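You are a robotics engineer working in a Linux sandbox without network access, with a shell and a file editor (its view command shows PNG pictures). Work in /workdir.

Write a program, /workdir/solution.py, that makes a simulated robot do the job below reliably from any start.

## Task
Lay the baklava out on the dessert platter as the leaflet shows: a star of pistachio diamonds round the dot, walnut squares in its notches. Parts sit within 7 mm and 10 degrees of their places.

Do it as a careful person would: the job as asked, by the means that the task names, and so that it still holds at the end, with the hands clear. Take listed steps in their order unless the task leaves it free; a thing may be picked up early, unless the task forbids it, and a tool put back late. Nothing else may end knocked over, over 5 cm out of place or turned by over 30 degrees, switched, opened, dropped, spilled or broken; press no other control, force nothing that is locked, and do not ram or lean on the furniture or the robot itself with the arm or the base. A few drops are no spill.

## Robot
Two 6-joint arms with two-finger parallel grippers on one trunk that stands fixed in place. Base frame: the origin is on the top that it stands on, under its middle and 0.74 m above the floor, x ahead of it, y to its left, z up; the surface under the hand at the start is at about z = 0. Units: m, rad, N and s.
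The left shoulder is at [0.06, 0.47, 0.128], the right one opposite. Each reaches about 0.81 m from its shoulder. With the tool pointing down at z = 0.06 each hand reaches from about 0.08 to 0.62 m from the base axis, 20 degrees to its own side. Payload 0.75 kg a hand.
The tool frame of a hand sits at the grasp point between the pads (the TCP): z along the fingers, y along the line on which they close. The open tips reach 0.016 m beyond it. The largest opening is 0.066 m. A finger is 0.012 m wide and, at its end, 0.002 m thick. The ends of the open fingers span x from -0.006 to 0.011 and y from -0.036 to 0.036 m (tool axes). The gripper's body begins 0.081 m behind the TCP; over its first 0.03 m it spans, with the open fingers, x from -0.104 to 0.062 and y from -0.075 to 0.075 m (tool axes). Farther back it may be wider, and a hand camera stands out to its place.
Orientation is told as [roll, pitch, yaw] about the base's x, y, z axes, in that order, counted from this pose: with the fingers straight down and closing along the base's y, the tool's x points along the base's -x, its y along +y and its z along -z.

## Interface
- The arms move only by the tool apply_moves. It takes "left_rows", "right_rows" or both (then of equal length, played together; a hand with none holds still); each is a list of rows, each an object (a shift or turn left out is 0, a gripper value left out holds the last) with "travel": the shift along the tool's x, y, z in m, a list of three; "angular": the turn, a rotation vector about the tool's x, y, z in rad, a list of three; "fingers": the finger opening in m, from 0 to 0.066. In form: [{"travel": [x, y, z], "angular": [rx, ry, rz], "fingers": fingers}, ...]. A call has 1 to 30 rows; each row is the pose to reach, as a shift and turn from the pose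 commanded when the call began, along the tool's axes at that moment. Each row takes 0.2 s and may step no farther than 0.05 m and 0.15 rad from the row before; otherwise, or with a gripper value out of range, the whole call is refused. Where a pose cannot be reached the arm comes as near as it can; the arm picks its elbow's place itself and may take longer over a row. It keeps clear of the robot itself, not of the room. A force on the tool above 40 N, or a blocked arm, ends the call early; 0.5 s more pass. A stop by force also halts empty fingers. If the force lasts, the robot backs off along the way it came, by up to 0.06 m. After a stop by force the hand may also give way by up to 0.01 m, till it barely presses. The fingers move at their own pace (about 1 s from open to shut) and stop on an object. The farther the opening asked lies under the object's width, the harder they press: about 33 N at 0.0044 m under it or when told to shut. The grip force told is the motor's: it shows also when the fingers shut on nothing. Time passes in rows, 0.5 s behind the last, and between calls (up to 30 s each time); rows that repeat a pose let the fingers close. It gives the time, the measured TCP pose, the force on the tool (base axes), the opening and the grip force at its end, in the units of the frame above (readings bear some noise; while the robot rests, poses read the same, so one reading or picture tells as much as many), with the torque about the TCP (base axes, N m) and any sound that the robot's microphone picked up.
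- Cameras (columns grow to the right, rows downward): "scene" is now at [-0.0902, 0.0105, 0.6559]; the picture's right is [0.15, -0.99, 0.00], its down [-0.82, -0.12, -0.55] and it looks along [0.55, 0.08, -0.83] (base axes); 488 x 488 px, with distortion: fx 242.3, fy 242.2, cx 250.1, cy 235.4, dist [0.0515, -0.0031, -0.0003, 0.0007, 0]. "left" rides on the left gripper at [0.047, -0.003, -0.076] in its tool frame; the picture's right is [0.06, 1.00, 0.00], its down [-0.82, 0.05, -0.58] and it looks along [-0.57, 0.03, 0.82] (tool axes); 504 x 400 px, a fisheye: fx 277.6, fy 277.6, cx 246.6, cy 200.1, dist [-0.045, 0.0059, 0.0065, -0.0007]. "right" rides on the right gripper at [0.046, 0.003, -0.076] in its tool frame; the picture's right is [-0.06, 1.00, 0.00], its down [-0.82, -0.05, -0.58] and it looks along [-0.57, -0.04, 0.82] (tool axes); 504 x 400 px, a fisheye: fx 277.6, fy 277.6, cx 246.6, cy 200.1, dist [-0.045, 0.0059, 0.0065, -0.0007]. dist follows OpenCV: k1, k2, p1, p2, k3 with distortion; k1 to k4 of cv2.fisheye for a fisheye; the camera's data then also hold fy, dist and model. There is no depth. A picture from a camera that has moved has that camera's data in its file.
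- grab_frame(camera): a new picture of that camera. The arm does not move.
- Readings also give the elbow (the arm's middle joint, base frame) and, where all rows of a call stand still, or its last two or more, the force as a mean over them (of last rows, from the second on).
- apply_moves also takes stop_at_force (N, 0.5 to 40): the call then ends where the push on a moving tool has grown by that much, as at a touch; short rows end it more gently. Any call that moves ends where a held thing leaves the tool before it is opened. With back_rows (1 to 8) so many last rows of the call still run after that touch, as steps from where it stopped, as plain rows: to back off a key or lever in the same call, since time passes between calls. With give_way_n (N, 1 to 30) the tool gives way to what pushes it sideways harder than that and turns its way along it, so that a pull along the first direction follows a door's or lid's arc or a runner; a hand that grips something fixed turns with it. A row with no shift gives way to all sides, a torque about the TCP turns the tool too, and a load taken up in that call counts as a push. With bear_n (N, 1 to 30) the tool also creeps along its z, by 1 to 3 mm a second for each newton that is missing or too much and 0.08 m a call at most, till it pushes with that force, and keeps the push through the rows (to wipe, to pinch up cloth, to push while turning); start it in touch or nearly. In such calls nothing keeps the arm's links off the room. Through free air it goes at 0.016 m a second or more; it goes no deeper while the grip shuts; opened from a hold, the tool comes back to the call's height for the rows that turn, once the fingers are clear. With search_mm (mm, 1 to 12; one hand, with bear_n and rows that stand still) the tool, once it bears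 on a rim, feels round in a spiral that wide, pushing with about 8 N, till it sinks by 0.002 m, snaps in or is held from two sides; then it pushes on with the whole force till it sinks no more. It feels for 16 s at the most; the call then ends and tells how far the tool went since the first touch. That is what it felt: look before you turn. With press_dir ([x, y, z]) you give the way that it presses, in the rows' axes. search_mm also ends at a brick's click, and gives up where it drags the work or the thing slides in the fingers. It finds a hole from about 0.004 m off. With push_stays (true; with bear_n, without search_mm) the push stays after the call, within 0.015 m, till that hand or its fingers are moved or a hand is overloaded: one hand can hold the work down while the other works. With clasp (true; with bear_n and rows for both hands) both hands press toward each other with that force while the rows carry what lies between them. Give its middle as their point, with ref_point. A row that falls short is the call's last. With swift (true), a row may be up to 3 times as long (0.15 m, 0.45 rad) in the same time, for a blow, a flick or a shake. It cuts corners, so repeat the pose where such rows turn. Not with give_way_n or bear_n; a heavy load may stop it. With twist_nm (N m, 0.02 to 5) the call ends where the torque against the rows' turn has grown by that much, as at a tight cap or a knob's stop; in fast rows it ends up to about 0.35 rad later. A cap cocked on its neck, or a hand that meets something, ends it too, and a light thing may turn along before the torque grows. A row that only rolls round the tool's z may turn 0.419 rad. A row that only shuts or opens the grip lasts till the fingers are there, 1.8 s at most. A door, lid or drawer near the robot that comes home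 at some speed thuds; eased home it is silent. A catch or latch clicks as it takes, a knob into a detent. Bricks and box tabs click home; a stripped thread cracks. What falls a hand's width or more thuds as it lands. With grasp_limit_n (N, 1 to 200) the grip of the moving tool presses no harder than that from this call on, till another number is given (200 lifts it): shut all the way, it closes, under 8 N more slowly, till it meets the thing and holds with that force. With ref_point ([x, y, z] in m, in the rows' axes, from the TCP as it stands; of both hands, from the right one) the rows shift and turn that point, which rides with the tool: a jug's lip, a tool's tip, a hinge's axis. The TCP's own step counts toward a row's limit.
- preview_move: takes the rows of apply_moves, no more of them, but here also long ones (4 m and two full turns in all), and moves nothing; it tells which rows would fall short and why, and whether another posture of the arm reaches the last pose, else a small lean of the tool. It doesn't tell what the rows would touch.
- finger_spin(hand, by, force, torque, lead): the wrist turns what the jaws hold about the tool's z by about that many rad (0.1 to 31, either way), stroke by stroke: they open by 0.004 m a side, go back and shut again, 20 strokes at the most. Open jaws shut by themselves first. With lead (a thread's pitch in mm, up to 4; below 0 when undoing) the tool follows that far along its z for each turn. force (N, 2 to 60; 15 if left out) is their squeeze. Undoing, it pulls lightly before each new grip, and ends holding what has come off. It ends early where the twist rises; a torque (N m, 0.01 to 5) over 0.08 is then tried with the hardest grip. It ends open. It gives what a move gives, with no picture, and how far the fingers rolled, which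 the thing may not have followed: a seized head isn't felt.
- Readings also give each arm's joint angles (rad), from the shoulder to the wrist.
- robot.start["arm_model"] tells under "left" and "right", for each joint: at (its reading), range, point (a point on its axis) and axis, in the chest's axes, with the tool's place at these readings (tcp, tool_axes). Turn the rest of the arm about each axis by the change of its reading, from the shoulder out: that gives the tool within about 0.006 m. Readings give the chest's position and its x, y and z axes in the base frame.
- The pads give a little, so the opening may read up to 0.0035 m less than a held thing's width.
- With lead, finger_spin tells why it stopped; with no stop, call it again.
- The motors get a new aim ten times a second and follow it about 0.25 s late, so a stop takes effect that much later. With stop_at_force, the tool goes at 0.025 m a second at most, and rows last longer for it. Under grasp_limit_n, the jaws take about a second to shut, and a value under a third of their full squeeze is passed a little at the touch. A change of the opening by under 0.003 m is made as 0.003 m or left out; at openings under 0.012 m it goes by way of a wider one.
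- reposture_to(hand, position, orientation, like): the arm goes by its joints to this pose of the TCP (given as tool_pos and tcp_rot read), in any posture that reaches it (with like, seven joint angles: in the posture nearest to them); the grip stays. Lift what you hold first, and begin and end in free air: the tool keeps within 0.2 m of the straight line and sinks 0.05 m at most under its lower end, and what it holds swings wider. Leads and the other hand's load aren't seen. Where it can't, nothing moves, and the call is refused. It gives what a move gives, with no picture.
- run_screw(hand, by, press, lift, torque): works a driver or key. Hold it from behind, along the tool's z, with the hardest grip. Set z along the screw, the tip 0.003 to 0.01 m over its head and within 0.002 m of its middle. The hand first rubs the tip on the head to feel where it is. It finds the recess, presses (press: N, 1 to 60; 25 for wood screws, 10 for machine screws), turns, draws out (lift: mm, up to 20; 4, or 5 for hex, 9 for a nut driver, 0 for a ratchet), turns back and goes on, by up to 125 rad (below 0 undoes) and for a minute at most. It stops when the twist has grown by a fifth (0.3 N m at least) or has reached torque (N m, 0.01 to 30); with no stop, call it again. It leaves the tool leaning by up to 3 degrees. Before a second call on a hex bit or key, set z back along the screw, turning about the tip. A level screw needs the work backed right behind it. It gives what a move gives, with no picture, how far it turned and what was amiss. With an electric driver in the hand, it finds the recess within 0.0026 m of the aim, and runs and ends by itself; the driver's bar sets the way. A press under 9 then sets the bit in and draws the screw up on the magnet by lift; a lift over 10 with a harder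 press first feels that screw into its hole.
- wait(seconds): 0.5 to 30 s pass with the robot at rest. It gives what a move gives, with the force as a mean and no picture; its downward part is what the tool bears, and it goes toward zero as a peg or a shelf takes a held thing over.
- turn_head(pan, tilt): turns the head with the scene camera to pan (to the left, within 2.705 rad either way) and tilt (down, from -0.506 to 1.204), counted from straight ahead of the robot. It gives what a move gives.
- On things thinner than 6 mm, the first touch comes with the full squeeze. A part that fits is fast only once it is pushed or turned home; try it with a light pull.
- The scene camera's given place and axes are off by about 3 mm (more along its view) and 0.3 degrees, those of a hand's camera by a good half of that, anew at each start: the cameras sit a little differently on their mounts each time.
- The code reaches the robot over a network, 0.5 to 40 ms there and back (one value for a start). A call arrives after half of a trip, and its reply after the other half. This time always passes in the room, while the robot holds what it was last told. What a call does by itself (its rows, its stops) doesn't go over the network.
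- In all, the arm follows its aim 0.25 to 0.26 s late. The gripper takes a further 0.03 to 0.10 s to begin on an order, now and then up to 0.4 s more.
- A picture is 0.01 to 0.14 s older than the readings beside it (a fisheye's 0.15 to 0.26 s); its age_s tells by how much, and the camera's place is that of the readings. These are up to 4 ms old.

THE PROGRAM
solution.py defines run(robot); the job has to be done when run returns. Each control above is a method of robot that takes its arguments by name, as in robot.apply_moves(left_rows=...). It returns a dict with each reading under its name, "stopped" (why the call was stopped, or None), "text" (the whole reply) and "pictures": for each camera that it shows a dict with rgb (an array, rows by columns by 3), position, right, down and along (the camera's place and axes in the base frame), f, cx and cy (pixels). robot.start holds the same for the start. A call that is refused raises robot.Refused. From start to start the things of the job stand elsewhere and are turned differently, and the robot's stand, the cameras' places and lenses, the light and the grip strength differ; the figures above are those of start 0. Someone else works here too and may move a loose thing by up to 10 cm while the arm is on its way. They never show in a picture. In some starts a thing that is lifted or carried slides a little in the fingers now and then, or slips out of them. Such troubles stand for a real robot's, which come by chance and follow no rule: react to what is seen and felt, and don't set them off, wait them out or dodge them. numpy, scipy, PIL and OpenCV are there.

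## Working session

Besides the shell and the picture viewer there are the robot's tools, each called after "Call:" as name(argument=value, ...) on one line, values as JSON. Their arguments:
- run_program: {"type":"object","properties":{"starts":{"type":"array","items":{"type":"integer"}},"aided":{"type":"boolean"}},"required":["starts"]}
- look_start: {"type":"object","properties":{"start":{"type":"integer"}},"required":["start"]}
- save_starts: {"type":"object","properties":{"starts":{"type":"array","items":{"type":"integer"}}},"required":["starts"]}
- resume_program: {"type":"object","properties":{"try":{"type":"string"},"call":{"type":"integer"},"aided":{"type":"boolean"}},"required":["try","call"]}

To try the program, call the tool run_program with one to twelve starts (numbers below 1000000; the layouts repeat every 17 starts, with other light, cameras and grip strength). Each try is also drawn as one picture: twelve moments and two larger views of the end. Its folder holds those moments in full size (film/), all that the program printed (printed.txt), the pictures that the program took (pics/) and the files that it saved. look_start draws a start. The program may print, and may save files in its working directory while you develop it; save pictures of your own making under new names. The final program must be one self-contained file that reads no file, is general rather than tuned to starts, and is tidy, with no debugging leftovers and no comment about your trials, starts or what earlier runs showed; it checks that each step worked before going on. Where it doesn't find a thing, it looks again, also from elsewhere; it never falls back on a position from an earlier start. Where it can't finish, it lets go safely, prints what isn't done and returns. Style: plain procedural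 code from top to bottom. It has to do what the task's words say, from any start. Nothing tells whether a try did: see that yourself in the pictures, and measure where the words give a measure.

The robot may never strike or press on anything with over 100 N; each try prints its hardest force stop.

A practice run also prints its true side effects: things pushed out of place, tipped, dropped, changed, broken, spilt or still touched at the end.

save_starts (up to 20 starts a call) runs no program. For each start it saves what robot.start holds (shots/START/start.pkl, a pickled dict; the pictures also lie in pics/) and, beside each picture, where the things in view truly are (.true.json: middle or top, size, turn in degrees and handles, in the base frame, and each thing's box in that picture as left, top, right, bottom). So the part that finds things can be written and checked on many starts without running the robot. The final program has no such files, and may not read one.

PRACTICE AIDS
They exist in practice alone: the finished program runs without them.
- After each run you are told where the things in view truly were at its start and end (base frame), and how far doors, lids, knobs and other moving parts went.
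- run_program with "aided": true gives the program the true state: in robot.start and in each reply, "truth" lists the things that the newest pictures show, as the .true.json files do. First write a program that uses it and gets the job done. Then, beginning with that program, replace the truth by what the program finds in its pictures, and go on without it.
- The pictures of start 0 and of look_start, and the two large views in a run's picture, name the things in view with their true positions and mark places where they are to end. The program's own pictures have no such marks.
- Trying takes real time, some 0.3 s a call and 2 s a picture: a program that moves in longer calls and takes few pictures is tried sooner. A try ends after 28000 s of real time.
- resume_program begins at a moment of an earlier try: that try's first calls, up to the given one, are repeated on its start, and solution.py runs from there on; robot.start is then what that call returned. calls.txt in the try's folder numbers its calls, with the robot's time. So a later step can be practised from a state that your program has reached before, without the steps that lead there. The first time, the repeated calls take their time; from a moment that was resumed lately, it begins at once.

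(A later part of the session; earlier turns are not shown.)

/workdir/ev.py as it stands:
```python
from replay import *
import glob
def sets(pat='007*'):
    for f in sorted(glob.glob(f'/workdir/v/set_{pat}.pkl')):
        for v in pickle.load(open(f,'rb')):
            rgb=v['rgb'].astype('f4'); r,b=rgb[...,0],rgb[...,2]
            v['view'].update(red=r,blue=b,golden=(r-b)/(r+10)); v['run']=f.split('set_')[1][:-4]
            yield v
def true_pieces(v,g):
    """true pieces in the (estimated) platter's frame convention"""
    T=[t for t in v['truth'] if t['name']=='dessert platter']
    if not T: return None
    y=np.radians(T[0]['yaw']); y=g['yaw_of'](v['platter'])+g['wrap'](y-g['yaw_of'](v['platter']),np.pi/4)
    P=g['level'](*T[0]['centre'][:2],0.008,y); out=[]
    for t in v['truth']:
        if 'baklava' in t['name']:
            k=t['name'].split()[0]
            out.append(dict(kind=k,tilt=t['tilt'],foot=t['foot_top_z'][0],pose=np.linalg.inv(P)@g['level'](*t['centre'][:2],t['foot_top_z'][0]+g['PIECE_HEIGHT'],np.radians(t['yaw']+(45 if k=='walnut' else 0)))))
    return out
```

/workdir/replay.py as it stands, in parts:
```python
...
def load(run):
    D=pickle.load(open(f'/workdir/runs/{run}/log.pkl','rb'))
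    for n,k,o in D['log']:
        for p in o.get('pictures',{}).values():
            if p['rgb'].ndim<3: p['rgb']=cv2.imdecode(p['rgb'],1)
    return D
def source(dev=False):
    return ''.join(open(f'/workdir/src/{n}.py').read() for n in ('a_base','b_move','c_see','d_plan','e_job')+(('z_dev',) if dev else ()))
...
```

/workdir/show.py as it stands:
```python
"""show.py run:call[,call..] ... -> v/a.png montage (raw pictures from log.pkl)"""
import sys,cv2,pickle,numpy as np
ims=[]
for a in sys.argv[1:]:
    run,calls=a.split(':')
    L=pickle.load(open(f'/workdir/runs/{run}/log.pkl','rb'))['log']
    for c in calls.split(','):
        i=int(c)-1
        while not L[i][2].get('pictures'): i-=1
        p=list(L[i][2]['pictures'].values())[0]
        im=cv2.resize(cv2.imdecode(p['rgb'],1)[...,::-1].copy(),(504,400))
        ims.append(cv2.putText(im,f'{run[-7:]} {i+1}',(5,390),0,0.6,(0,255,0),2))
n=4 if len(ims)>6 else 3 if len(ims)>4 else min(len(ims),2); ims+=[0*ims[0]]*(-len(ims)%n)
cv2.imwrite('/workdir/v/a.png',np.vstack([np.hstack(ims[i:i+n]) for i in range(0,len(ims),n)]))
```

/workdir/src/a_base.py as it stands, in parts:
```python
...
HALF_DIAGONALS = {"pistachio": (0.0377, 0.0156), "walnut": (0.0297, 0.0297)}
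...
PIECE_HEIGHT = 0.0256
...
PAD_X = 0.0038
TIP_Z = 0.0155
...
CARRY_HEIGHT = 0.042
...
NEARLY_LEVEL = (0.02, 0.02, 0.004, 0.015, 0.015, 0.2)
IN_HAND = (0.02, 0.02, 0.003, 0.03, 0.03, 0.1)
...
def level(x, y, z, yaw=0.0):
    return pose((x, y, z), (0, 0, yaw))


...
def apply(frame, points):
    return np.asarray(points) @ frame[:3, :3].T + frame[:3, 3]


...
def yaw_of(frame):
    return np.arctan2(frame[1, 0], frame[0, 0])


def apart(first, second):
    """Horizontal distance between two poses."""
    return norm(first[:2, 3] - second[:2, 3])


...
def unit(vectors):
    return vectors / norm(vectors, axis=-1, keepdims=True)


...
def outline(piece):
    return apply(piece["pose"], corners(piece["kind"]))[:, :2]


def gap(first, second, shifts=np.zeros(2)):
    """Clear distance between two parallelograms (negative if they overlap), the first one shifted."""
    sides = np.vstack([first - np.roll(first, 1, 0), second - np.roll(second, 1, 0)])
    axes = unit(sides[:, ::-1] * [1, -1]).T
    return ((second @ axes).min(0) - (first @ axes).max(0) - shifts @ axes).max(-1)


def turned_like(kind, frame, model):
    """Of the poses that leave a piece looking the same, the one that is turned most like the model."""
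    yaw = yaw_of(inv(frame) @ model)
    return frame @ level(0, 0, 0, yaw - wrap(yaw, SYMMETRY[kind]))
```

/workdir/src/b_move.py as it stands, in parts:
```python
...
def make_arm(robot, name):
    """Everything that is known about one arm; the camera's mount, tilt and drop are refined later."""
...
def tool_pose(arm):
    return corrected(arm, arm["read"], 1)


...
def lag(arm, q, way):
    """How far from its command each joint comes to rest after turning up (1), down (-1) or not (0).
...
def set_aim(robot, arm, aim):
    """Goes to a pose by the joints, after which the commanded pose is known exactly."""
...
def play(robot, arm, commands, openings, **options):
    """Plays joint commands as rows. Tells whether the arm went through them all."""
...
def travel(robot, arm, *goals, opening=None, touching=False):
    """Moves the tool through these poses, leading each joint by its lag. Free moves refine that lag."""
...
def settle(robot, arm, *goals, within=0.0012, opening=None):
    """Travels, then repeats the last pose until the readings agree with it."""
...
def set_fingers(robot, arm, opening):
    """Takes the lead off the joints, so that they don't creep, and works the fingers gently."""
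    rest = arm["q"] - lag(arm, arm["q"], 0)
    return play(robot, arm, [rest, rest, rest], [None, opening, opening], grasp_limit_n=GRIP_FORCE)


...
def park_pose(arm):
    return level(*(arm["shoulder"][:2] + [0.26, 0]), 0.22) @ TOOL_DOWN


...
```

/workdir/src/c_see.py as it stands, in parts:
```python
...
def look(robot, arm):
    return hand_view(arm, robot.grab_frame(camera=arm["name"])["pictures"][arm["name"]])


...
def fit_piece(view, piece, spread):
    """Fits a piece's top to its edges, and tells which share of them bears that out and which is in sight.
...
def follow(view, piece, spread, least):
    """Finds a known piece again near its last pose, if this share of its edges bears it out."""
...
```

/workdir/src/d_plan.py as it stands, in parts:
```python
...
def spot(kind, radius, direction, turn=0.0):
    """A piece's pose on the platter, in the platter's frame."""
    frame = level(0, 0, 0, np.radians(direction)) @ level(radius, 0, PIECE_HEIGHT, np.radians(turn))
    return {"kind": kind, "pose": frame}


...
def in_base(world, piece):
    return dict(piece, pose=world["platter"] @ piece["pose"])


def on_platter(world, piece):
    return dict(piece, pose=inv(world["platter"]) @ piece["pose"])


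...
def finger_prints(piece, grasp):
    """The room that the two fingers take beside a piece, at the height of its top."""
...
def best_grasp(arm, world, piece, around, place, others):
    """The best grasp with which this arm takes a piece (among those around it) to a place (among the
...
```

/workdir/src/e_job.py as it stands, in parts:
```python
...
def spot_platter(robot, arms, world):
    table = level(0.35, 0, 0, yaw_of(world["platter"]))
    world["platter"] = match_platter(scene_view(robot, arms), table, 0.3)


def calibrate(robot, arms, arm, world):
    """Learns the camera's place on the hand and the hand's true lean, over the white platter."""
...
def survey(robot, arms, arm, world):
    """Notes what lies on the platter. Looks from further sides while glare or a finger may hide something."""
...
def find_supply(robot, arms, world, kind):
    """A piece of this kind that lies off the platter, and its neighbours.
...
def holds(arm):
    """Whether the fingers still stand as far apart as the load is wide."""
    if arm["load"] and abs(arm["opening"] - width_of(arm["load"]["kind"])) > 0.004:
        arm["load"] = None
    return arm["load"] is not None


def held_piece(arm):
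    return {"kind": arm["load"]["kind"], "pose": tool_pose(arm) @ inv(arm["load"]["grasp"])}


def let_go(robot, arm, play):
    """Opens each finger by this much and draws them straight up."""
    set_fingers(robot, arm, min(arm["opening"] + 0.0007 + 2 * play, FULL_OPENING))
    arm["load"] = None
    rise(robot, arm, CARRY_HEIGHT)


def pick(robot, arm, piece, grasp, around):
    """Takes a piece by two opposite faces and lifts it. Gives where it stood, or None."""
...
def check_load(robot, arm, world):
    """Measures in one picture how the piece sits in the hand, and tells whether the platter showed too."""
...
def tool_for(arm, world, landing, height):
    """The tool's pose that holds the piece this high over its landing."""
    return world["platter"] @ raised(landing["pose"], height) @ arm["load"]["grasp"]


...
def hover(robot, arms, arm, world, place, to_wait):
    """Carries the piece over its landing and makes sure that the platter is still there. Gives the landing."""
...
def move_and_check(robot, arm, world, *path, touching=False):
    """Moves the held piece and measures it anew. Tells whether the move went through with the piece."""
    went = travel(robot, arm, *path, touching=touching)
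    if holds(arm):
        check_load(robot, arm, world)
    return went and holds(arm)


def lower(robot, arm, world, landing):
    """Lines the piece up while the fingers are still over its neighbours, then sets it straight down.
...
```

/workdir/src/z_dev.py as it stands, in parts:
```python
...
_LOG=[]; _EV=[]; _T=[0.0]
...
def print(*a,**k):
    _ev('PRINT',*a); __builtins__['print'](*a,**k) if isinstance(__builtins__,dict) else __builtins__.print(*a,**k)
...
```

```bash
cd /workdir && for s in 1 0 16 5; do echo == $s; tail -n 22 runs/008_start$s/events.txt | cut -c1-200; done
```

```text
== 1
474 travel right True goal [298.2, -73.1, 206.6] err [-0.1, 2.5, -5.3] rot [-0.4, 0.2, -0.2] w 0.066 t 776.4
475 measure_platter right True [285.3, -37.6, 8.0] yaw -0.4 tilt [-1.4, 2.4] drop 1.1
475 survey True n=13 blobs [] yaw -0.4 p135:1.1/3 p226:1.0/1 p273:5.5/1 p322:5.8/1 p358:2.4/3 p44:1.2/1 p89:1.6/2 w115:4.7/1 w157:2.4/2 w203:3.5/0 w23:3.8/0 w293:3.7/1 w67:4.6/1
476 travel right True goal [320.1, -470.1, 220.0] err [0.4, 1.0, -3.8] rot [0.1, 0.8, -0.3] w 0.066 t 782.3
478 travel right True goal [208.0, -410.5, 228.2] err [0.4, -0.6, -1.8] rot [-0.1, 0.1, 0.1] w 0.066 t 788.1
480 travel right True goal [427.2, -412.1, 228.2] err [0.3, -1.0, -3.3] rot [-0.1, 0.4, -0.3] w 0.066 t 791.8
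482 travel right True goal [320.1, -470.1, 220.0] err [-1.2, 1.1, -0.7] rot [-0.0, 0.5, 0.1] w 0.066 t 794.9
483 travel left True goal [514.7, 586.6, 227.7] err [-0.8, 0.3, 0.1] rot [0.1, -0.2, 0.1] w 0.066 t 798.0
485 travel left True goal [320.1, 469.9, 220.0] err [-0.7, -1.2, -1.0] rot [0.0, 0.2, 0.0] w 0.066 t 802.1
486 travel right True goal [528.1, -178.2, 210.2] err [-1.3, 1.3, -1.7] rot [-0.1, 0.5, 0.1] w 0.066 t 805.8
488 travel right True goal [320.1, -470.1, 220.0] err [-1.2, -1.0, -0.3] rot [-0.1, -0.4, 0.2] w 0.066 t 810.5
489 travel left True goal [112.1, 557.8, 227.7] err [-0.4, -1.5, -1.7] rot [-0.0, 0.1, 0.1] w 0.066 t 813.8
491 travel left True goal [517.3, 189.0, 216.0] err [-0.6, 0.7, -1.7] rot [0.2, 0.2, 0.1] w 0.066 t 819.6
493 travel left True goal [567.2, 115.8, 187.8] err [0.4, 0.1, -0.7] rot [0.2, -0.0, -0.2] w 0.066 t 822.5
495 travel left True goal [537.9, 209.8, 210.2] err [1.4, 2.2, -0.8] rot [0.1, 0.0, -0.0] w 0.066 t 825.6
497 travel left True goal [469.0, 591.3, 227.7] err [-0.2, 1.8, 1.1] rot [-0.1, 0.2, -0.0] w 0.066 t 830.5
499 travel left True goal [172.2, 564.3, 227.7] err [0.2, -1.6, -0.5] rot [-0.1, -0.2, -0.2] w 0.066 t 834.6
501 travel left True goal [433.0, 581.3, 227.7] err [-0.7, 0.5, -0.2] rot [0.1, -0.2, 0.3] w 0.066 t 838.5
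503 travel left True goal [215.9, 568.4, 227.7] err [0.5, 0.2, -0.6] rot [-0.2, -0.0, -0.1] w 0.066 t 842.3
504 find_supply pistachio None around 0
504 PRINT no supply
505 travel left True goal [320.1, 469.9, 220.0] err [0.4, -1.2, -0.8] rot [0.0, -0.2, 0.4] w 0.066 t 845.6
== 0
400 left_to_go 0.3 1.1
400 left_to_go 0.3 1.1
400 lower True
401 set_fingers 0.0503 -> 0.0508 at [221.6, 17.5, 42.7]
402 travel right True goal [221.6, 17.5, 84.7] err [-0.3, -1.4, -1.5] rot [-0.2, -0.1, -0.1] w 0.0508 t 658.9
403 travel right True goal [274.5, -1.5, 208.0] err [1.3, -0.8, 0.8] rot [-0.1, 0.0, 0.2] w 0.0658 t 661.2
404 measure_platter right True [292.6, 52.7, 8.0] yaw 2.1 tilt [-2.0, -0.9] drop -0.6
405 travel right True goal [298.8, -9.4, 205.7] err [-0.0, -0.3, -1.3] rot [-0.2, 0.0, -0.3] w 0.0658 t 665.4
406 measure_platter right True [292.7, 52.8, 8.0] yaw 2.0 tilt [-2.0, -0.8] drop -0.8
407 travel right True goal [244.3, 10.8, 205.2] err [-0.3, -1.2, -0.1] rot [-0.1, 0.0, 0.1] w 0.0658 t 670.6
408 measure_platter right True [293.2, 51.8, 8.0] yaw 2.0 tilt [-2.4, -0.6] drop -1.1
408 survey True n=9 blobs [[-33.9, -37.6], [38.0, -5.2]] yaw 2.0 p139:4.9/4 p183:2.5/1 p274:2.8/1 p314:4.1/3 p40:4.1/3 p90:1.0/1 w111:1.8/1 w205:4.6/1 w21:2.5/1
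409 travel right True goal [319.9, -470.1, 220.0] err [-3.2, 0.5, 1.4] rot [0.0, 0.0, -0.0] w 0.0658 t 676.4
411 travel right True goal [493.2, -206.2, 225.3] err [-0.6, -0.4, -0.2] rot [0.0, 0.1, 0.1] w 0.0658 t 683.4
413 travel right True goal [541.5, -209.6, 220.1] err [-0.5, -0.1, 0.2] rot [0.0, -0.1, -0.1] w 0.0658 t 686.0
415 travel right True goal [319.9, -470.1, 220.0] err [1.4, -1.8, 0.1] rot [0.1, 0.1, 0.3] w 0.0658 t 690.8
416 travel right True goal [622.8, -176.9, 180.6] err [1.1, -5.2, 0.9] rot [-0.3, 0.1, -0.5] w 0.0659 t 695.0
418 travel right True goal [168.7, -220.3, 233.0] err [-0.5, 1.6, -1.4] rot [0.1, -0.1, -0.1] w 0.0658 t 700.1
420 travel right True goal [357.3, -319.0, 233.0] err [-1.6, 2.4, -0.9] rot [0.1, 0.2, 0.4] w 0.0658 t 704.0
421 find_supply pistachio None around 0
421 PRINT no supply
422 travel right True goal [319.9, -470.1, 220.0] err [-1.3, -0.1, 1.7] rot [0.1, 0.1, 0.1] w 0.0658 t 707.4
== 16
391 measure_platter right True [339.5, -48.9, 8.0] yaw 3.0 tilt [0.5, 0.5] drop -2.1
391 survey True n=11 blobs [[34.0, 11.5]] yaw 3.0 p137:5.3/2 p180:0.7/0 p225:5.0/2 p271:5.3/0 p321:5.5/1 p91:0.9/1 w111:3.5/3 w202:3.9/1 w22:6.0/0 w293:2.1/2 w68:2.2/1
392 travel right True goal [320.1, -469.9, 220.0] err [0.5, -0.3, 0.6] rot [-0.1, 0.1, 0.2] w 0.0656 t 673.1
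394 travel right True goal [461.3, -424.2, 226.6] err [-0.4, 0.7, 0.5] rot [0.1, 0.0, 0.2] w 0.0656 t 679.3
396 travel right True goal [320.1, -469.9, 220.0] err [-0.1, 0.0, -0.0] rot [0.0, -0.1, 0.3] w 0.0656 t 682.7
397 travel left True goal [516.0, 581.3, 231.8] err [1.3, -0.7, 1.8] rot [-0.1, -0.5, 0.2] w 0.0659 t 685.9
399 travel left True goal [320.1, 470.1, 220.0] err [1.3, 0.7, 0.4] rot [0.1, -0.1, 0.1] w 0.0659 t 690.0
400 travel right True goal [574.2, -280.7, 214.6] err [-0.6, 1.3, -0.1] rot [-0.1, -0.0, -0.1] w 0.0656 t 693.6
402 travel right True goal [320.1, -469.9, 220.0] err [0.8, 0.5, 0.7] rot [0.0, 0.3, -0.1] w 0.0656 t 698.1
403 travel left True goal [112.5, 550.5, 231.8] err [0.4, 1.1, 0.4] rot [-0.3, 0.2, 0.0] w 0.0659 t 701.5
405 travel left True goal [320.1, 470.1, 220.0] err [-0.1, -0.2, 0.5] rot [-0.1, -0.0, 0.1] w 0.0659 t 705.7
406 travel right True goal [592.2, -275.0, 208.7] err [-1.0, -0.1, -0.0] rot [-0.1, 0.0, -0.1] w 0.0656 t 709.4
408 travel right True goal [236.7, -394.6, 226.6] err [0.5, -1.0, 0.4] rot [-0.1, 0.1, -0.3] w 0.0656 t 714.4
410 travel right True goal [320.1, -469.9, 220.0] err [0.3, 0.4, -0.2] rot [-0.0, 0.0, 0.1] w 0.0656 t 717.5
411 travel left True goal [466.3, 585.8, 231.8] err [0.8, 0.1, 0.5] rot [-0.0, 0.3, 0.1] w 0.0659 t 720.4
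413 travel left True goal [169.5, 559.1, 231.8] err [1.3, 1.3, -0.2] rot [-0.2, 0.0, -0.1] w 0.0659 t 724.6
415 travel left True goal [291.9, 569.0, 231.8] err [0.3, 0.7, -0.7] rot [-0.0, 0.2, -0.1] w 0.0659 t 727.8
417 travel left True goal [231.6, 565.2, 231.8] err [0.3, 0.4, 0.4] rot [0.0, -0.0, 0.1] w 0.0659 t 730.8
419 travel left True goal [356.9, 571.8, 231.8] err [-0.1, -1.4, 0.2] rot [-0.1, 0.2, -0.0] w 0.0659 t 734.1
420 find_supply pistachio None around 0
420 PRINT no supply
421 travel left True goal [320.1, 470.1, 220.0] err [0.1, 0.4, 0.3] rot [0.1, 0.1, 0.1] w 0.0659 t 737.2
== 5
514 travel left True goal [394.7, 55.7, 47.1] err [1.2, 0.2, 4.0] rot [0.1, -0.3, 0.0] w 0.0328 t 848.3
515 follow s 0.81 [396.1, 59.2, 37.3] moved [-0.0, -0.1, -0.5] rot [0.2, -0.1, -0.3] n [-0.2, -0.4]
516 travel left True goal [394.6, 55.6, 46.6] err [2.1, -0.2, 4.4] rot [-0.3, -0.4, 0.1] w 0.032 t 850.2
517 travel left True goal [394.6, 55.6, 46.6] err [2.0, -0.1, 4.3] rot [-0.3, -0.5, 0.0] w 0.0324 t 851.5
518 travel left True goal [394.6, 55.6, 46.6] err [1.7, -0.4, 4.1] rot [-0.3, -0.5, -0.0] w 0.032 t 852.9
519 set_fingers 0.0000 -> 0.0281 at [396.8, 54.2, 51.0]
522 recover left
522 travel left False goal [396.8, 54.2, 93.0] err [-1.2, -0.0, 30.7] rot [0.4, 0.6, 0.2] w 0.0 t 858.8
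522 pick False
523 travel left True goal [367.1, 137.1, 208.5] err [-1.3, -0.5, -0.5] rot [-0.0, 0.2, -0.1] w 0.0659 t 862.2
524 measure_platter left True [391.9, 107.0, 8.0] yaw 0.9 tilt [1.1, -0.4] drop -0.2
525 travel left True goal [353.9, 110.7, 208.5] err [0.5, -0.8, -6.1] rot [0.7, 0.3, -0.0] w 0.0659 t 866.4
526 measure_platter left True [391.1, 107.3, 8.0] yaw 0.9 tilt [1.2, -0.2] drop -0.2
527 travel left True goal [396.0, 145.2, 208.5] err [0.7, -0.8, -4.6] rot [0.4, 0.7, 0.4] w 0.0659 t 872.2
528 measure_platter left True [392.3, 105.9, 8.0] yaw 0.9 tilt [0.9, -0.4] drop 0.0
528 survey True n=11 blobs [[23.6, -67.3]] yaw 0.9 p133:2.3/1 p181:3.6/1 p226:2.0/1 p314:1.1/0 p358:4.8/2 p43:3.8/1 p84:4.8/0 w113:2.5/0 w201:5.2/0 w22:4.0/0 w247:16.0/44
529 travel left True goal [319.9, 470.1, 220.0] err [-1.4, 0.8, -0.8] rot [0.0, -0.2, 0.0] w 0.0659 t 877.7
531 travel right True goal [244.9, -260.3, 230.4] err [0.1, -0.5, -1.3] rot [-0.1, 0.0, -0.1] w 0.0655 t 884.2
533 travel right True goal [451.6, -291.9, 230.4] err [-0.2, -1.0, 0.9] rot [-0.2, -0.3, -0.4] w 0.0655 t 888.0
534 find_supply pistachio None around 0
534 PRINT no supply
535 travel right True goal [319.9, -469.9, 220.0] err [-0.8, 0.9, -1.1] rot [-0.1, -0.1, -0.1] w 0.0655 t 891.7
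```

```bash
cd /workdir && python3 show.py 008_start1:475 008_start0:404,406,408 008_start16:391 008_start5:524 && cat e3.py replay.py views.py ed.py
```

```text
from ev import *
exec(source())
import collections,time
pat=sys.argv[1] if len(sys.argv)>1 else '007*'
miss=collections.defaultdict(list); false=collections.defaultdict(list); E=[]; H=[]; hm=[]; lv=collections.defaultdict(list); sup=[]; t0=time.time(); ns=0
for v in sets(pat):
    if not v['ok']: continue
    v['platter']=v['platter']@level(0,0,0,rim_turn(v['view'],v['platter']))
    T=true_pieces(v,globals())
    if not T: continue
    if v['arm']['read'][2,3]>0.14 and v['arm']['opening']>0.06:
        ns+=1
        F=pieces_on_platter(v['view'],dict(platter=v['platter'],laid=[]))
        for t in T:
            if abs(t['foot']-0.008)<0.0015 and t['tilt']<3 and norm(t['pose'][:2,3])<0.12 and not any(o['foot']>0.012 and apart(o['pose'],t['pose'])<0.04 for o in T):
                f=[f for f in F if f['kind']==t['kind'] and apart(f['pose'],t['pose'])<0.004]
                if not f: miss[(v['run'][4:],*(t['pose'][:2,3]*100).round().tolist())].append(v['i']); continue
                q=f[0]['pose']; E.append([*((q-t['pose'])[:2,3]*1000),np.degrees(wrap(yaw_of(q)-yaw_of(t['pose']),np.pi/2))]); sup.append(f[0]['support'])
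        for f in F:
            if not any(f['kind']==t['kind'] and apart(f['pose'],t['pose'])<0.004 for t in T): false[(v['run'][4:],f['kind'][0],*(f['pose'][:2,3]*100).round().tolist())].append((v['i'],round(float(f['support']),2)))
        B=pastry_blobs(v['view'],dict(platter=v['platter']),F)
        odd=[t for t in T if norm(t['pose'][:2,3])<0.13 and not any(apart(f['pose'],t['pose'])<0.004 for f in F)]
        lv[(v['run'][4:],'blob' if B else 'none','odd' if odd else 'clean')].append(v['i'])
    elif v['arm']['opening']<0.045 and v['i']%2:
        tp=inv(v['platter'])@tool_pose(v['arm']); t=min(T,key=lambda t:norm((t['pose']-tp)[:3,3]))
        if t['tilt']>3 or abs(v['arm']['opening']-width_of(t['kind']))>0.0018: continue
        P=v['platter']@t['pose']; f=follow(v['view'],dict(t,pose=P@pose((0.001,-0.001,0.001))),IN_HAND,0.35)
        if f is None: hm.append((v['run'][4:],v['i']))
        else: H.append([*((f['pose']-P)[:3,3]*1000),f['support']])
E=np.array(E); H=np.array(H)
print(ns,len(E),'sd',E.std(0).round(2),'mean',E.mean(0).round(2),'max',abs(E).max(0).round(1),'support',np.percentile(sup,[1,10,50]).round(2))
print('miss',dict(miss)); print('false',dict(false)); print({k:(x if (k[1]=='blob')!=(k[2]=='odd') else len(x)) for k,x in lv.items()})
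print('held',len(H),'miss',hm,'mean',H.mean(0).round(2),'sd',H.std(0).round(2),'max',abs(H).max(0).round(1),np.percentile(H[:,3],[1,10,50]).round(2),time.time()-t0)
"""replay.py RUN : runs the present source against the logged replies (as long as the calls are of the same kind)."""
import pickle,sys,cv2,numpy as np
def load(run):
    D=pickle.load(open(f'/workdir/runs/{run}/log.pkl','rb'))
    for n,k,o in D['log']:
        for p in o.get('pictures',{}).values():
            if p['rgb'].ndim<3: p['rgb']=cv2.imdecode(p['rgb'],1)
    return D
def source(dev=False):
    return ''.join(open(f'/workdir/src/{n}.py').read() for n in ('a_base','b_move','c_see','d_plan','e_job')+(('z_dev',) if dev else ()))
class Fake:
    def __init__(s,D): s.start=D['start']; s.log=D['log']; s.i=0
    def __getattr__(s,n):
        def f(**k):
            m,_,o=s.log[s.i]; s.i+=1
            if m!=n: raise RuntimeError(f'call {s.i}: wanted {n}, log has {m}')
            return o
        return f
if __name__=='__main__':
    g={'_REPLAY':'/workdir/v/events.txt'}; exec(compile(source(True),'solution.py','exec'),g); g['run'](Fake(load(sys.argv[1])))
"""collect(run): replays a log and gives every hand view with the state at that time."""
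from replay import *
import copy
def views(run,g):
    D=load(run); rb=Fake(D); arms={h:g['make_arm'](rb,h) for h in ('left','right')}; out=[]; done=set()
    w={'platter':g['level'](*D['start']['truth'][0]['centre'][:2],0.008) if 'truth' in D['start'] else g['match_platter'](g['make_view'](p:=[o for n,k,o in D['log'] if k.get('camera')=='scene'][0]['pictures']['scene'],g['camera_pose'](p)),g['level'](0.35,0,0),0.3)}
    for i,(n,k,o) in enumerate(D['log']):
        if 'time_s' in o:
            for a in arms.values(): g['note_readings'](a,o)
        elif k['camera']!='scene':
            a=arms[k['camera']]; p=o['pictures'][k['camera']]
            if a['name'] not in done: g['calibrate_mount'](a,p); done.add(a['name'])
            v=g['hand_view'](a,p); near=g['apart'](g['tool_pose'](a),w['platter'])<0.2 and (a['opening']<0.05 or a['read'][2,3]>0.1)
            ok=near and g['apart'](g['tool_pose'](a),w['platter'])<(0.13 if a['read'][2,3]<0.12 else 0.2) and g['measure_platter'](a,v,w,g['UNKNOWN'])
            out.append(dict(i=i+1,arm=copy.deepcopy(a),view=v,ok=ok,platter=w['platter'].copy(),rgb=p['rgb'],truth=o.get('truth')))
    return out
def sub(f,a,b):
    f='/workdir/src/'+f; s=open(f).read(); assert s.count(a)==1,(f,a,s.count(a)); open(f,'w').write(s.replace(a,b))
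def between(f,a,b,new):
    f='/workdir/src/'+f; s=open(f).read(); i=s.index(a); j=s.index(b,i) if b else len(s); open(f,'w').write(s[:i]+new+s[j:])
```

View /workdir/v/a.png

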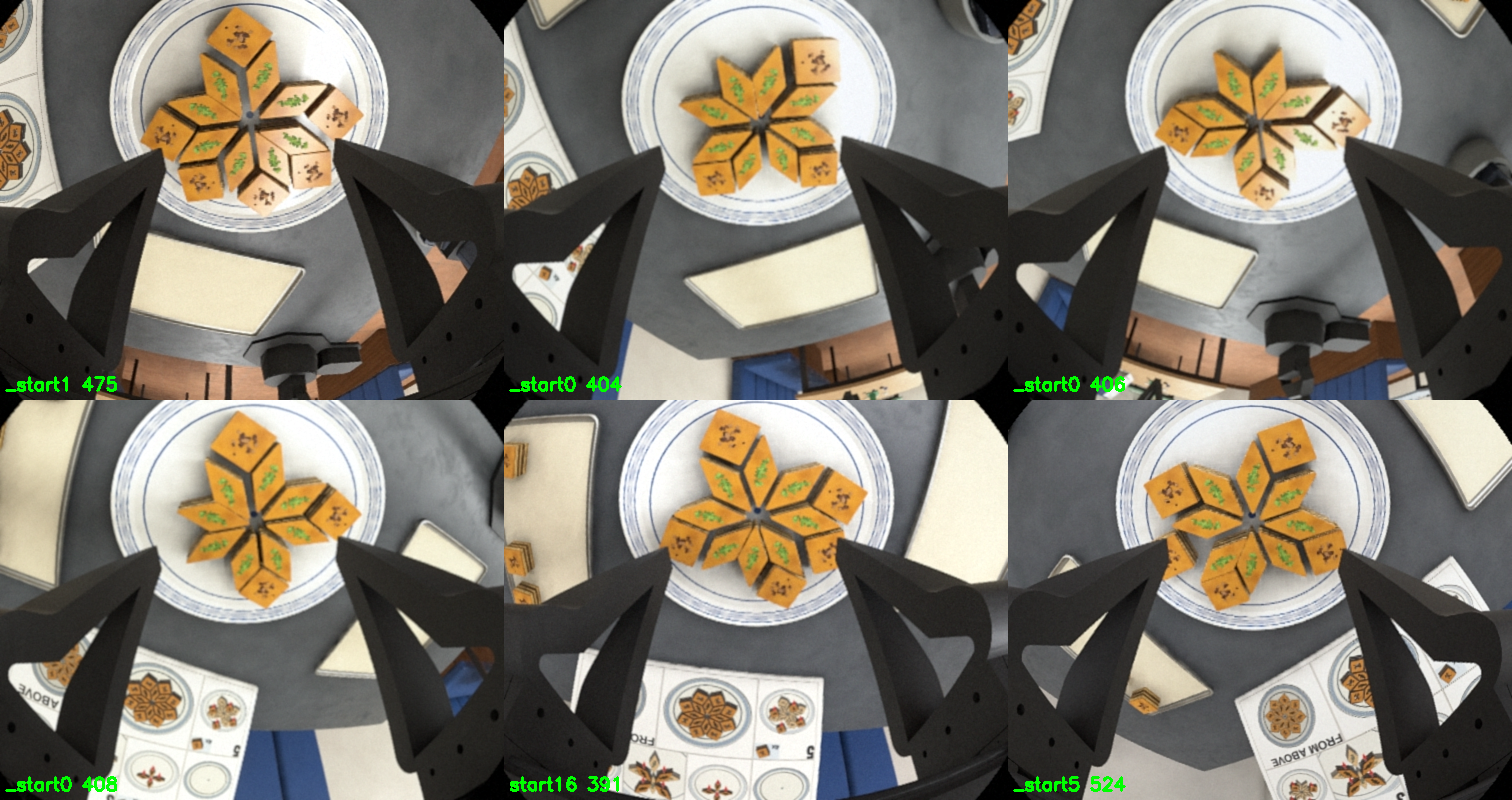

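```bash
cd /workdir && cat > d5.py <<'E'
from ev import *
exec(source())
import collections
rows=[]
V=collections.defaultdict(list)
for v in sets(sys.argv[1]): V[v['run']].append(v)
for run,vs in V.items():
    L=pickle.load(open(f'runs/{run}/log.pkl','rb'))['log']
    for v in vs:
        a=v['arm']; i=v['i']
        if not v['ok'] or a['opening']>0.0425 or i>=len(L)-2: continue
        n,k,o=L[i]; h=a['name']
        if n!='apply_moves' or 'grasp_limit_n' not in k or not k[h+'_rows'][-1].get('fingers'): continue
        T=true_pieces(v,globals())
        if not T: continue
        tp=inv(v['platter'])@tool_pose(a); t=min(T,key=lambda t:norm((t['pose']-tp)[:3,3]))
        f=follow(v['view'],dict(t,pose=v['platter']@t['pose']),IN_HAND,0.4)
        if not f: continue
        grasp=inv(f['pose'])@tool_pose(a); high=(f['pose'][2,3]-FLOOR_Z-PIECE_HEIGHT)*1000
        depth=-apply(grasp,(PAD_X,0,TIP_Z))[2]*1000
        sink=(L[i-2][2][h+'_tool_pos'][2]-o[h+'_tool_pos'][2])*1000 if 'time_s' in L[i-2][2] else 0
        side=(inv(tool_pose(a))[:3,:3]@(np.array(o[h+'_tool_pos'])-L[i-2][2][h+'_tool_pos']))*1000
        op=(o[h+'_width']-a['opening'])*500
        T1=true_pieces(dict(v,truth=o.get('truth',[])),globals()); T2=true_pieces(dict(v,truth=L[i+1][2].get('truth',[])),globals())
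        if not T1 or not T2: continue
        TIP_THICKNESS=0; FINGER_TAPER=0.001
        for q in T:
            if q is t or gap(outline(q),outline(t))>0.012 : continue
            g=fit_piece(v['view'],dict(q,pose=v['platter']@q['pose']),ON_LEVEL)
            if g['support']<0.3: g=dict(q,pose=v['platter']@q['pose'],support=0)
            ps=finger_prints(f,grasp); gs=[gap(p,outline(g))*1000 for p in ps]; j=int(np.argmin(gs))
            if gs[j]>13: continue
            way=unit(ps[j].mean(0)-f['pose'][:2,3])
            facing=gap(ps[j],outline(g),way*0.001)*1000-gs[j]
            d=[ (v['platter'][:2,:2]@(min(TT,key=lambda x:apart(x['pose'],q['pose']))['pose']-q['pose'])[:2,3])*1000 for TT in (T1,T2)]
            me=(v['platter'][:2,:2]@(min(T1,key=lambda x:apart(x['pose'],t['pose']))['pose']-t['pose'])[:2,3])*1000
            rows.append((facing<-0.6,t['kind'][0],gs[j],depth-high,high,op,sink,side[1]*np.sign(way@tool_pose(a)[:2,1]),d[0]@way,norm(d[0]),norm(d[1]),me@way,np.degrees(np.arcsin(grasp[2,0])),np.degrees(np.arcsin(grasp[2,1]))*np.sign(way@tool_pose(a)[:2,1]),run[9:],i+1,h[0]))
for r in sorted(rows): print('%d %s gap %4.1f depth %.1f high %4.1f open %.1f sink %4.1f side %4.1f | push %4.1f (%.1f, %.1f) self %4.1f lean %3.0f roll %4.1f'%r[:14],*r[14:])
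E
python3 d5.py '008*'
```

```text
0 p gap  1.7 depth 6.5 high  1.9 open 1.4 sink  0.0 side -0.2 | push  0.4 (1.0, 1.0) self  0.0 lean   1 roll -0.5 5 168 l
0 p gap  2.5 depth 2.0 high  2.5 open 1.6 sink -0.1 side  0.1 | push  0.0 (0.0, 0.0) self  0.0 lean  -1 roll -0.8 1 362 r
0 p gap  2.9 depth 3.0 high  2.0 open 2.8 sink  0.1 side  0.0 | push  1.4 (1.4, 1.4) self  0.0 lean   1 roll -1.1 5 210 l
0 p gap  3.0 depth 6.3 high  1.6 open 1.5 sink -0.1 side -0.2 | push  0.0 (0.0, 0.0) self  0.0 lean   0 roll -0.1 1 129 r
0 p gap  3.1 depth 8.3 high  1.1 open 1.5 sink  0.1 side -0.3 | push  0.0 (0.0, 0.0) self  0.0 lean   1 roll -0.6 16 166 r
0 p gap  3.3 depth 7.3 high  1.5 open 1.6 sink  0.0 side  0.6 | push  0.0 (0.0, 0.0) self  0.0 lean   1 roll -0.0 1 219 l
0 p gap  3.3 depth 7.3 high  1.9 open 2.0 sink  0.0 side  0.3 | push  2.2 (2.2, 2.2) self  0.0 lean   1 roll -0.7 0 176 l
0 p gap  3.5 depth 6.2 high  1.3 open 1.5 sink  0.2 side -0.9 | push  0.0 (0.0, 0.0) self  0.0 lean  -0 roll -0.2 0 131 l
0 p gap  3.6 depth 6.0 high  3.5 open 1.5 sink -0.2 side -0.3 | push  0.0 (0.0, 0.0) self  0.0 lean   2 roll -1.4 1 395 r
0 p gap  3.7 depth 6.2 high  1.0 open 1.5 sink  0.1 side  0.0 | push  0.0 (0.0, 0.0) self  0.0 lean  -1 roll -1.1 0 152 l
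0 p gap  3.8 depth 7.8 high  0.9 open 1.4 sink  0.0 side -0.4 | push  0.0 (0.0, 0.0) self  0.0 lean  -2 roll -0.8 5 128 l
0 p gap  3.9 depth 2.0 high  2.5 open 1.6 sink -0.1 side -0.1 | push  0.0 (0.0, 0.0) self  0.0 lean  -1 roll  0.8 1 362 r
0 p gap  3.9 depth 9.2 high  1.2 open 1.5 sink -0.2 side -0.5 | push  0.0 (0.0, 0.0) self  0.0 lean   2 roll -0.8 16 219 r
0 p gap  4.0 depth 7.3 high  1.7 open 1.5 sink  0.7 side -0.1 | push  1.7 (2.2, 2.2) self  0.0 lean   1 roll -0.4 16 272 l
0 p gap  4.0 depth 7.3 high  1.2 open 1.5 sink  0.2 side -1.0 | push  0.0 (0.0, 0.0) self  0.0 lean   0 roll  0.4 1 200 l
0 p gap  4.1 depth 6.3 high  1.4 open 1.4 sink  0.0 side  0.4 | push  0.0 (0.0, 0.0) self  0.0 lean   0 roll -0.7 1 176 r
0 p gap  4.3 depth 7.1 high  1.7 open 2.0 sink  0.0 side  0.5 | push  2.2 (2.2, 2.2) self  0.0 lean  -0 roll -0.6 5 147 l
0 p gap  4.3 depth 8.1 high  1.4 open 2.0 sink  2.7 side -0.2 | push  0.3 (1.0, 1.0) self  0.0 lean  -5 roll -2.0 16 250 l
0 p gap  4.8 depth 5.6 high  1.6 open 2.5 sink  0.1 side -0.1 | push  0.0 (0.0, 0.0) self  0.0 lean   1 roll  0.8 5 414 l
0 p gap  6.4 depth 5.1 high  0.8 open 1.4 sink  0.2 side -0.3 | push  0.0 (0.0, 0.0) self  0.0 lean  -1 roll -0.2 0 374 l
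0 p gap  6.8 depth 5.8 high  2.3 open 1.5 sink  0.0 side -0.2 | push  0.0 (0.0, 0.0) self  0.0 lean   1 roll -2.3 0 211 l
0 p gap  7.2 depth 3.8 high  1.8 open 1.8 sink  0.0 side  0.3 | push  0.0 (0.0, 0.0) self  0.0 lean  -1 roll  0.7 1 470 r
0 p gap 12.1 depth 7.2 high  0.2 open 4.6 sink  0.3 side -0.7 | push  0.0 (0.0, 0.0) self  0.0 lean   1 roll -1.0 1 112 l
1 p gap  3.1 depth 6.0 high  3.5 open 1.5 sink -0.2 side  0.3 | push  0.0 (0.0, 0.0) self  0.0 lean   2 roll  1.4 1 395 r
1 p gap  3.9 depth 3.8 high  1.8 open 1.8 sink  0.0 side -0.3 | push  0.0 (0.0, 0.0) self  0.0 lean  -1 roll -0.7 1 470 r
1 p gap  4.1 depth 5.8 high  2.3 open 1.5 sink  0.0 side  0.2 | push  5.3 (5.4, 5.4) self  0.0 lean   1 roll  2.3 0 211 l
1 p gap  4.4 depth 5.8 high  3.2 open 1.4 sink  0.1 side  0.4 | push  0.0 (0.0, 0.0) self  0.0 lean   3 roll -1.0 5 467 l
1 p gap  4.7 depth 5.5 high  0.4 open 1.4 sink -0.1 side  0.5 | push  0.0 (0.0, 0.0) self  0.9 lean  -0 roll -0.6 5 360 l
1 p gap  5.0 depth 2.0 high  2.5 open 1.6 sink -0.1 side -0.1 | push  0.9 (1.0, 1.0) self  0.0 lean  -1 roll  0.8 1 362 r
1 p gap  5.1 depth 2.3 high  2.7 open 1.4 sink  0.1 side -0.1 | push  0.0 (0.0, 0.0) self  0.0 lean  -1 roll -0.4 5 504 l
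1 p gap  5.3 depth 5.5 high  0.4 open 1.4 sink -0.1 side -0.5 | push  0.0 (0.0, 0.0) self -0.9 lean  -0 roll  0.6 5 360 l
1 p gap  5.4 depth 7.3 high  1.2 open 1.5 sink  0.2 side  1.0 | push  2.2 (2.2, 2.2) self  0.0 lean   0 roll -0.4 1 200 l
1 p gap  5.6 depth 6.0 high  3.5 open 1.5 sink -0.2 side -0.3 | push  0.0 (0.0, 0.0) self  0.0 lean   2 roll -1.4 1 395 r
1 p gap  5.7 depth 3.8 high  1.8 open 1.8 sink  0.0 side  0.3 | push  4.4 (4.5, 4.5) self  0.0 lean  -1 roll  0.7 1 470 r
1 p gap  5.7 depth 3.9 high  2.4 open 1.4 sink  0.3 side  0.4 | push  0.0 (0.0, 0.0) self  0.0 lean   1 roll -1.2 0 354 l
1 p gap  5.8 depth 5.6 high  1.6 open 2.5 sink  0.1 side  0.1 | push  0.0 (0.0, 0.0) self  0.0 lean   1 roll -0.8 5 414 l
1 p gap  6.3 depth 8.3 high  1.1 open 1.5 sink  0.1 side  0.3 | push  0.9 (1.0, 1.0) self  0.0 lean   1 roll  0.6 16 166 r
1 p gap  6.4 depth 3.9 high  2.4 open 1.4 sink  0.3 side  0.4 | push  0.0 (0.0, 0.0) self  0.0 lean   1 roll -1.2 0 354 l
1 p gap  6.4 depth 7.3 high  1.7 open 1.5 sink  0.7 side  0.1 | push  1.9 (2.0, 2.0) self  0.0 lean   1 roll  0.4 16 272 l
1 p gap  6.4 depth 6.5 high  1.9 open 1.4 sink  0.0 side  0.2 | push  2.2 (2.2, 2.2) self  0.0 lean   1 roll  0.5 5 168 l
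1 p gap  6.4 depth 5.1 high  0.8 open 1.4 sink  0.2 side  0.3 | push  3.7 (4.0, 4.0) self  0.0 lean  -1 roll  0.2 0 374 l
1 p gap  6.4 depth 2.0 high  2.5 open 1.6 sink -0.1 side  0.1 | push  0.0 (0.0, 0.0) self  0.0 lean  -1 roll -0.8 1 362 r
1 p gap  6.5 depth 2.3 high  2.7 open 1.4 sink  0.1 side  0.1 | push  0.0 (0.0, 0.0) self  0.0 lean  -1 roll  0.4 5 504 l
1 p gap  6.5 depth 3.8 high  1.8 open 1.8 sink  0.0 side -0.3 | push  1.0 (1.0, 1.0) self  0.0 lean  -1 roll -0.7 1 470 r
1 p gap  6.7 depth 6.2 high  1.0 open 1.5 sink  0.1 side -0.0 | push  0.0 (0.0, 0.0) self  0.0 lean  -1 roll  1.1 0 152 l
1 p gap  6.7 depth 3.9 high  2.4 open 1.4 sink  0.3 side -0.4 | push  0.0 (0.0, 0.0) self  0.0 lean   1 roll  1.2 0 354 l
1 p gap  7.2 depth 6.3 high  1.4 open 1.4 sink  0.0 side -0.4 | push  0.0 (0.0, 0.0) self  0.0 lean   0 roll  0.7 1 176 r
1 p gap  7.3 depth 6.3 high  1.6 open 1.5 sink -0.1 side  0.2 | push  0.0 (0.0, 0.0) self  0.0 lean   0 roll  0.1 1 129 r
1 p gap  7.5 depth 5.6 high  1.6 open 2.5 sink  0.1 side -0.1 | push  0.0 (0.0, 0.0) self  0.0 lean   1 roll  0.8 5 414 l
1 p gap  7.5 depth 2.3 high  2.7 open 1.4 sink  0.1 side  0.1 | push  0.0 (0.0, 0.0) self  0.0 lean  -1 roll  0.4 5 504 l
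1 p gap  7.5 depth 7.3 high  1.5 open 1.6 sink  0.0 side -0.6 | push  0.0 (0.0, 0.0) self  0.0 lean   1 roll  0.0 1 219 l
1 p gap  7.6 depth 6.0 high  3.5 open 1.5 sink -0.2 side  0.3 | push  0.0 (0.0, 0.0) self  0.0 lean   2 roll  1.4 1 395 r
1 p gap  8.0 depth 5.8 high  3.2 open 1.4 sink  0.1 side -0.4 | push  0.0 (0.0, 0.0) self  0.0 lean   3 roll  1.0 5 467 l
1 p gap  8.1 depth 7.8 high  0.9 open 1.4 sink  0.0 side  0.4 | push  2.2 (2.2, 2.2) self  0.0 lean  -2 roll  0.8 5 128 l
1 p gap  8.1 depth 6.2 high  1.3 open 1.5 sink  0.2 side  0.9 | push  0.9 (1.0, 1.0) self  0.0 lean  -0 roll  0.2 0 131 l
1 p gap  8.1 depth 7.1 high  1.7 open 2.0 sink  0.0 side -0.5 | push  0.0 (0.0, 0.0) self  0.0 lean  -0 roll  0.6 5 147 l
1 p gap  8.2 depth 3.0 high  2.0 open 2.8 sink  0.1 side -0.0 | push  0.0 (0.0, 0.0) self  0.0 lean   1 roll  1.1 5 210 l
1 p gap  8.7 depth 7.3 high  1.9 open 2.0 sink  0.0 side -0.3 | push  0.0 (0.0, 0.0) self  0.0 lean   1 roll  0.7 0 176 l
1 p gap  8.8 depth 9.2 high  1.2 open 1.5 sink -0.2 side  0.5 | push  0.0 (0.0, 0.0) self  0.0 lean   2 roll  0.8 16 219 r
1 p gap  8.9 depth 5.8 high  3.2 open 1.4 sink  0.1 side  0.4 | push  0.0 (0.0, 0.0) self  0.0 lean   3 roll -1.0 5 467 l
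1 p gap  9.1 depth 5.5 high  0.4 open 1.4 sink -0.1 side  0.5 | push  0.0 (0.0, 0.0) self  0.9 lean  -0 roll -0.6 5 360 l
1 p gap  9.3 depth 8.1 high  1.4 open 2.0 sink  2.7 side  0.2 | push  2.2 (2.2, 2.2) self  0.0 lean  -5 roll  2.0 16 250 l
1 w gap  4.5 depth 7.7 high -0.0 open 1.4 sink  0.0 side  0.1 | push  4.1 (4.1, 4.1) self  1.0 lean   0 roll -0.4 0 258 l
1 w gap  4.5 depth 6.4 high  0.4 open 1.5 sink  0.2 side  0.4 | push  2.2 (2.2, 2.2) self  0.4 lean   3 roll  0.8 16 339 r
1 w gap  4.6 depth 5.7 high  1.0 open 4.6 sink  0.4 side  0.1 | push  3.7 (4.0, 4.0) self  0.0 lean  -1 roll -0.4 0 401 r
1 w gap  5.2 depth 7.2 high  0.1 open 1.4 sink  0.1 side -0.5 | push  2.2 (2.2, 2.2) self  0.0 lean   1 roll -0.8 16 292 r
1 w gap  6.0 depth 8.8 high -0.2 open 1.4 sink -0.7 side  0.7 | push  3.5 (3.6, 3.6) self  0.0 lean   2 roll -0.7 1 418 r
1 w gap  6.1 depth 6.1 high  0.5 open 1.5 sink  0.0 side  0.1 | push  0.0 (0.0, 0.0) self -0.9 lean   5 roll  0.5 1 291 r
1 w gap  6.1 depth 7.1 high  0.9 open 1.4 sink -0.4 side  0.7 | push  0.9 (1.0, 1.0) self  0.9 lean   3 roll  0.0 1 338 r
1 w gap  6.3 depth 6.9 high  0.3 open 4.5 sink  0.2 side -0.0 | push  3.2 (3.2, 3.2) self  0.0 lean   1 roll  0.7 0 313 l
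1 w gap  6.3 depth 6.2 high  1.1 open 1.4 sink  0.1 side -0.1 | push  0.9 (1.0, 1.0) self  0.0 lean -17 roll -1.1 5 390 r
1 w gap  6.5 depth 7.2 high  0.1 open 1.3 sink -0.4 side -0.6 | push  4.5 (4.5, 4.5) self  0.0 lean   3 roll -0.0 5 251 l
1 w gap  6.6 depth 4.9 high  0.7 open 1.4 sink -0.1 side  0.1 | push  1.3 (1.4, 1.4) self  0.0 lean   1 roll  0.2 5 318 l
1 w gap  6.6 depth 5.7 high -0.3 open 4.4 sink  0.0 side -0.5 | push  2.2 (2.2, 2.2) self  0.0 lean   1 roll  0.9 1 248 r
1 w gap  6.7 depth 6.1 high  0.6 open 1.5 sink -0.3 side -0.7 | push  1.9 (2.0, 2.0) self -0.3 lean   0 roll  0.1 16 362 r
1 w gap  7.7 depth 8.0 high  1.2 open 1.5 sink -0.2 side  0.5 | push  2.2 (2.2, 2.2) self  0.0 lean   3 roll -2.0 16 316 r
1 w gap  8.0 depth 5.3 high  0.3 open 2.0 sink -0.2 side  0.1 | push  0.0 (0.0, 0.0) self  0.5 lean -17 roll -0.8 5 337 r
1 w gap  8.9 depth 7.7 high  0.6 open 1.4 sink -0.2 side  0.3 | push  3.1 (3.2, 3.2) self  0.0 lean   2 roll -0.2 1 313 r
1 w gap  9.1 depth 6.8 high  0.3 open 2.1 sink -0.3 side  0.2 | push  2.2 (2.2, 2.2) self -0.9 lean  -7 roll  1.9 16 384 r
1 w gap 11.5 depth 6.4 high -0.0 open 3.0 sink  0.0 side  1.0 | push  2.2 (2.2, 2.2) self  0.0 lean   1 roll -0.2 1 269 r
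1 w gap 11.9 depth 6.4 high  1.6 open 4.3 sink  0.0 side  0.1 | push  0.0 (0.0, 0.0) self  0.0 lean  -4 roll  0.4 5 436 r
1 w gap 12.4 depth 8.2 high  0.5 open 4.1 sink -0.2 side  0.0 | push  0.0 (0.0, 0.0) self  0.0 lean   2 roll -0.1 5 301 r
1 w gap 12.8 depth 7.6 high  1.1 open 4.5 sink -0.1 side -0.0 | push  0.0 (0.0, 0.0) self  1.0 lean   3 roll  0.2 0 234 r
1 w gap 12.8 depth 7.1 high  0.8 open 4.5 sink  0.1 side  0.0 | push  0.0 (0.0, 0.0) self  0.0 lean   4 roll -0.0 0 279 r
```

```bash
cd /workdir && cat > probe.sh <<'E'
#!/bin/bash
cd /workdir/src; cat a_base.py b_move.py c_see.py d_plan.py e_job.py ../$1 z_dev.py > ../solution.py; python3 -m py_compile ../solution.py
E
chmod +x probe.sh; cat > p1.py <<'E'

def run(robot):
    arms = [make_arm(robot, name) for name in ("left", "right")]
    world = {"platter": level(0, 0, 0), "source": level(0, 0, 0), "laid": [], "blobs": [],
             "supply": {kind: [] for kind in HALF_DIAGONALS}}
    for arm in arms:
        set_aim(robot, arm, park_pose(arm))
        arm["parked"] = True
    spot_platter(robot, arms, world)
    arm = arms[1]
    calibrate(robot, arms, arm, world)
    survey(robot, arms, arm, world)
    place = spot("walnut", 0.03, -90, 45)
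    for n in range(2):
        piece, around = find_supply(robot, arms, world, "walnut")
        grasp = best_grasp(arm, world, piece, around, place, [])[1]
        pick(robot, arm, piece, grasp, around)
        if n == 0:
            landing = hover(robot, arms, arm, world, place, False)
            lower(robot, arm, world, landing)
            gauge = on_platter(world, held_piece(arm))
            T1 = inv(world["platter"]) @ tool_pose(arm)
            let_go(robot, arm, 0.004)
    way = unit(T1[:3, 1] * [1, 1, 0]); way *= -np.sign(way[1])
    def R(*f, **k):
        rest = arm["q"] - lag(arm, arm["q"], 0)
        o = play(robot, arm, [rest] * len(f), list(f), **k)
        return f"[{arm['opening']*1000:.1f} {_LOG[-1][2]['right_finger_force']}]"
    def both():
        global_view = look(robot, arm)
        g = follow(global_view, in_base(world, gauge), NEARLY_LEVEL, 0.3)
        h = follow(global_view, mine, IN_HAND, 0.3)
        return g, h, gap(outline(g), outline(h)) * 1000
    methods = {
        "base": lambda w: R(None, w + .0033, w + .0033, grasp_limit_n=3),
        "two": lambda w: R(None, w - .0002, w - .0002, grasp_limit_n=3) + R(None, None, grasp_limit_n=200) + R(w + .003, w + .003),
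        "ramp": lambda w: R(None, *(w + np.arange(-3, 4) * .001), w + .003, grasp_limit_n=3),
        "lim1": lambda w: R(None, w + .0033, w + .0033, grasp_limit_n=1),
        "lim6": lambda w: R(None, w + .0033, w + .0033, grasp_limit_n=6.5),
        "exact": lambda w: R(None, w + .0005, w + .0005, grasp_limit_n=3),
        "lift": lambda w: R(w + .0033, w + .0033, grasp_limit_n=200),
    }
    first = True
    for name in list(methods) * 2:
        want = gauge["pose"].copy(); want[:3, 3] += way * 0.0485; want[2, 3] = PIECE_HEIGHT
        want = level(*want[:3, 3], yaw_of(want))
        landing = {"kind": "walnut", "pose": turned_like("walnut", want, T1 @ inv(arm["load"]["grasp"]))}
        if first:
            settle(robot, arm, tool_for(arm, world, landing, CARRY_HEIGHT), within=0.005)
            check_load(robot, arm, world)
            travel(robot, arm, tool_for(arm, world, landing, PIECE_HEIGHT + 0.007)); first = False
        move_and_check(robot, arm, world, tool_for(arm, world, landing, 0.01))
        move_and_check(robot, arm, world, tool_for(arm, world, landing, -0.001), touching=True)
        mine = held_piece(arm)
        g0, h0, gap0 = both()
        depth = -apply(arm['load']['grasp'], (PAD_X, 0, TIP_Z))[2] * 1000
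        w = arm["opening"]
        note = methods[name](w)
        g1, h1, gap1 = both()
        d = lambda a, b: (a["pose"] - b["pose"])[:3, 3] @ (world["platter"][:3, :3] @ -way) * 1000
        print(f"{name:6} gap {gap0:.1f} depth {depth:.1f} w {w*1000:.1f} {note} gauge {d(g1, g0):.1f} self {d(h1, h0):.1f} gap {gap1:.1f}")
        gauge = on_platter(world, g1)
        set_fingers(robot, arm, 0.0)
        if not holds(arm): break
        check_load(robot, arm, world)
E
./probe.sh p1.py
```

```text
(no output)
```

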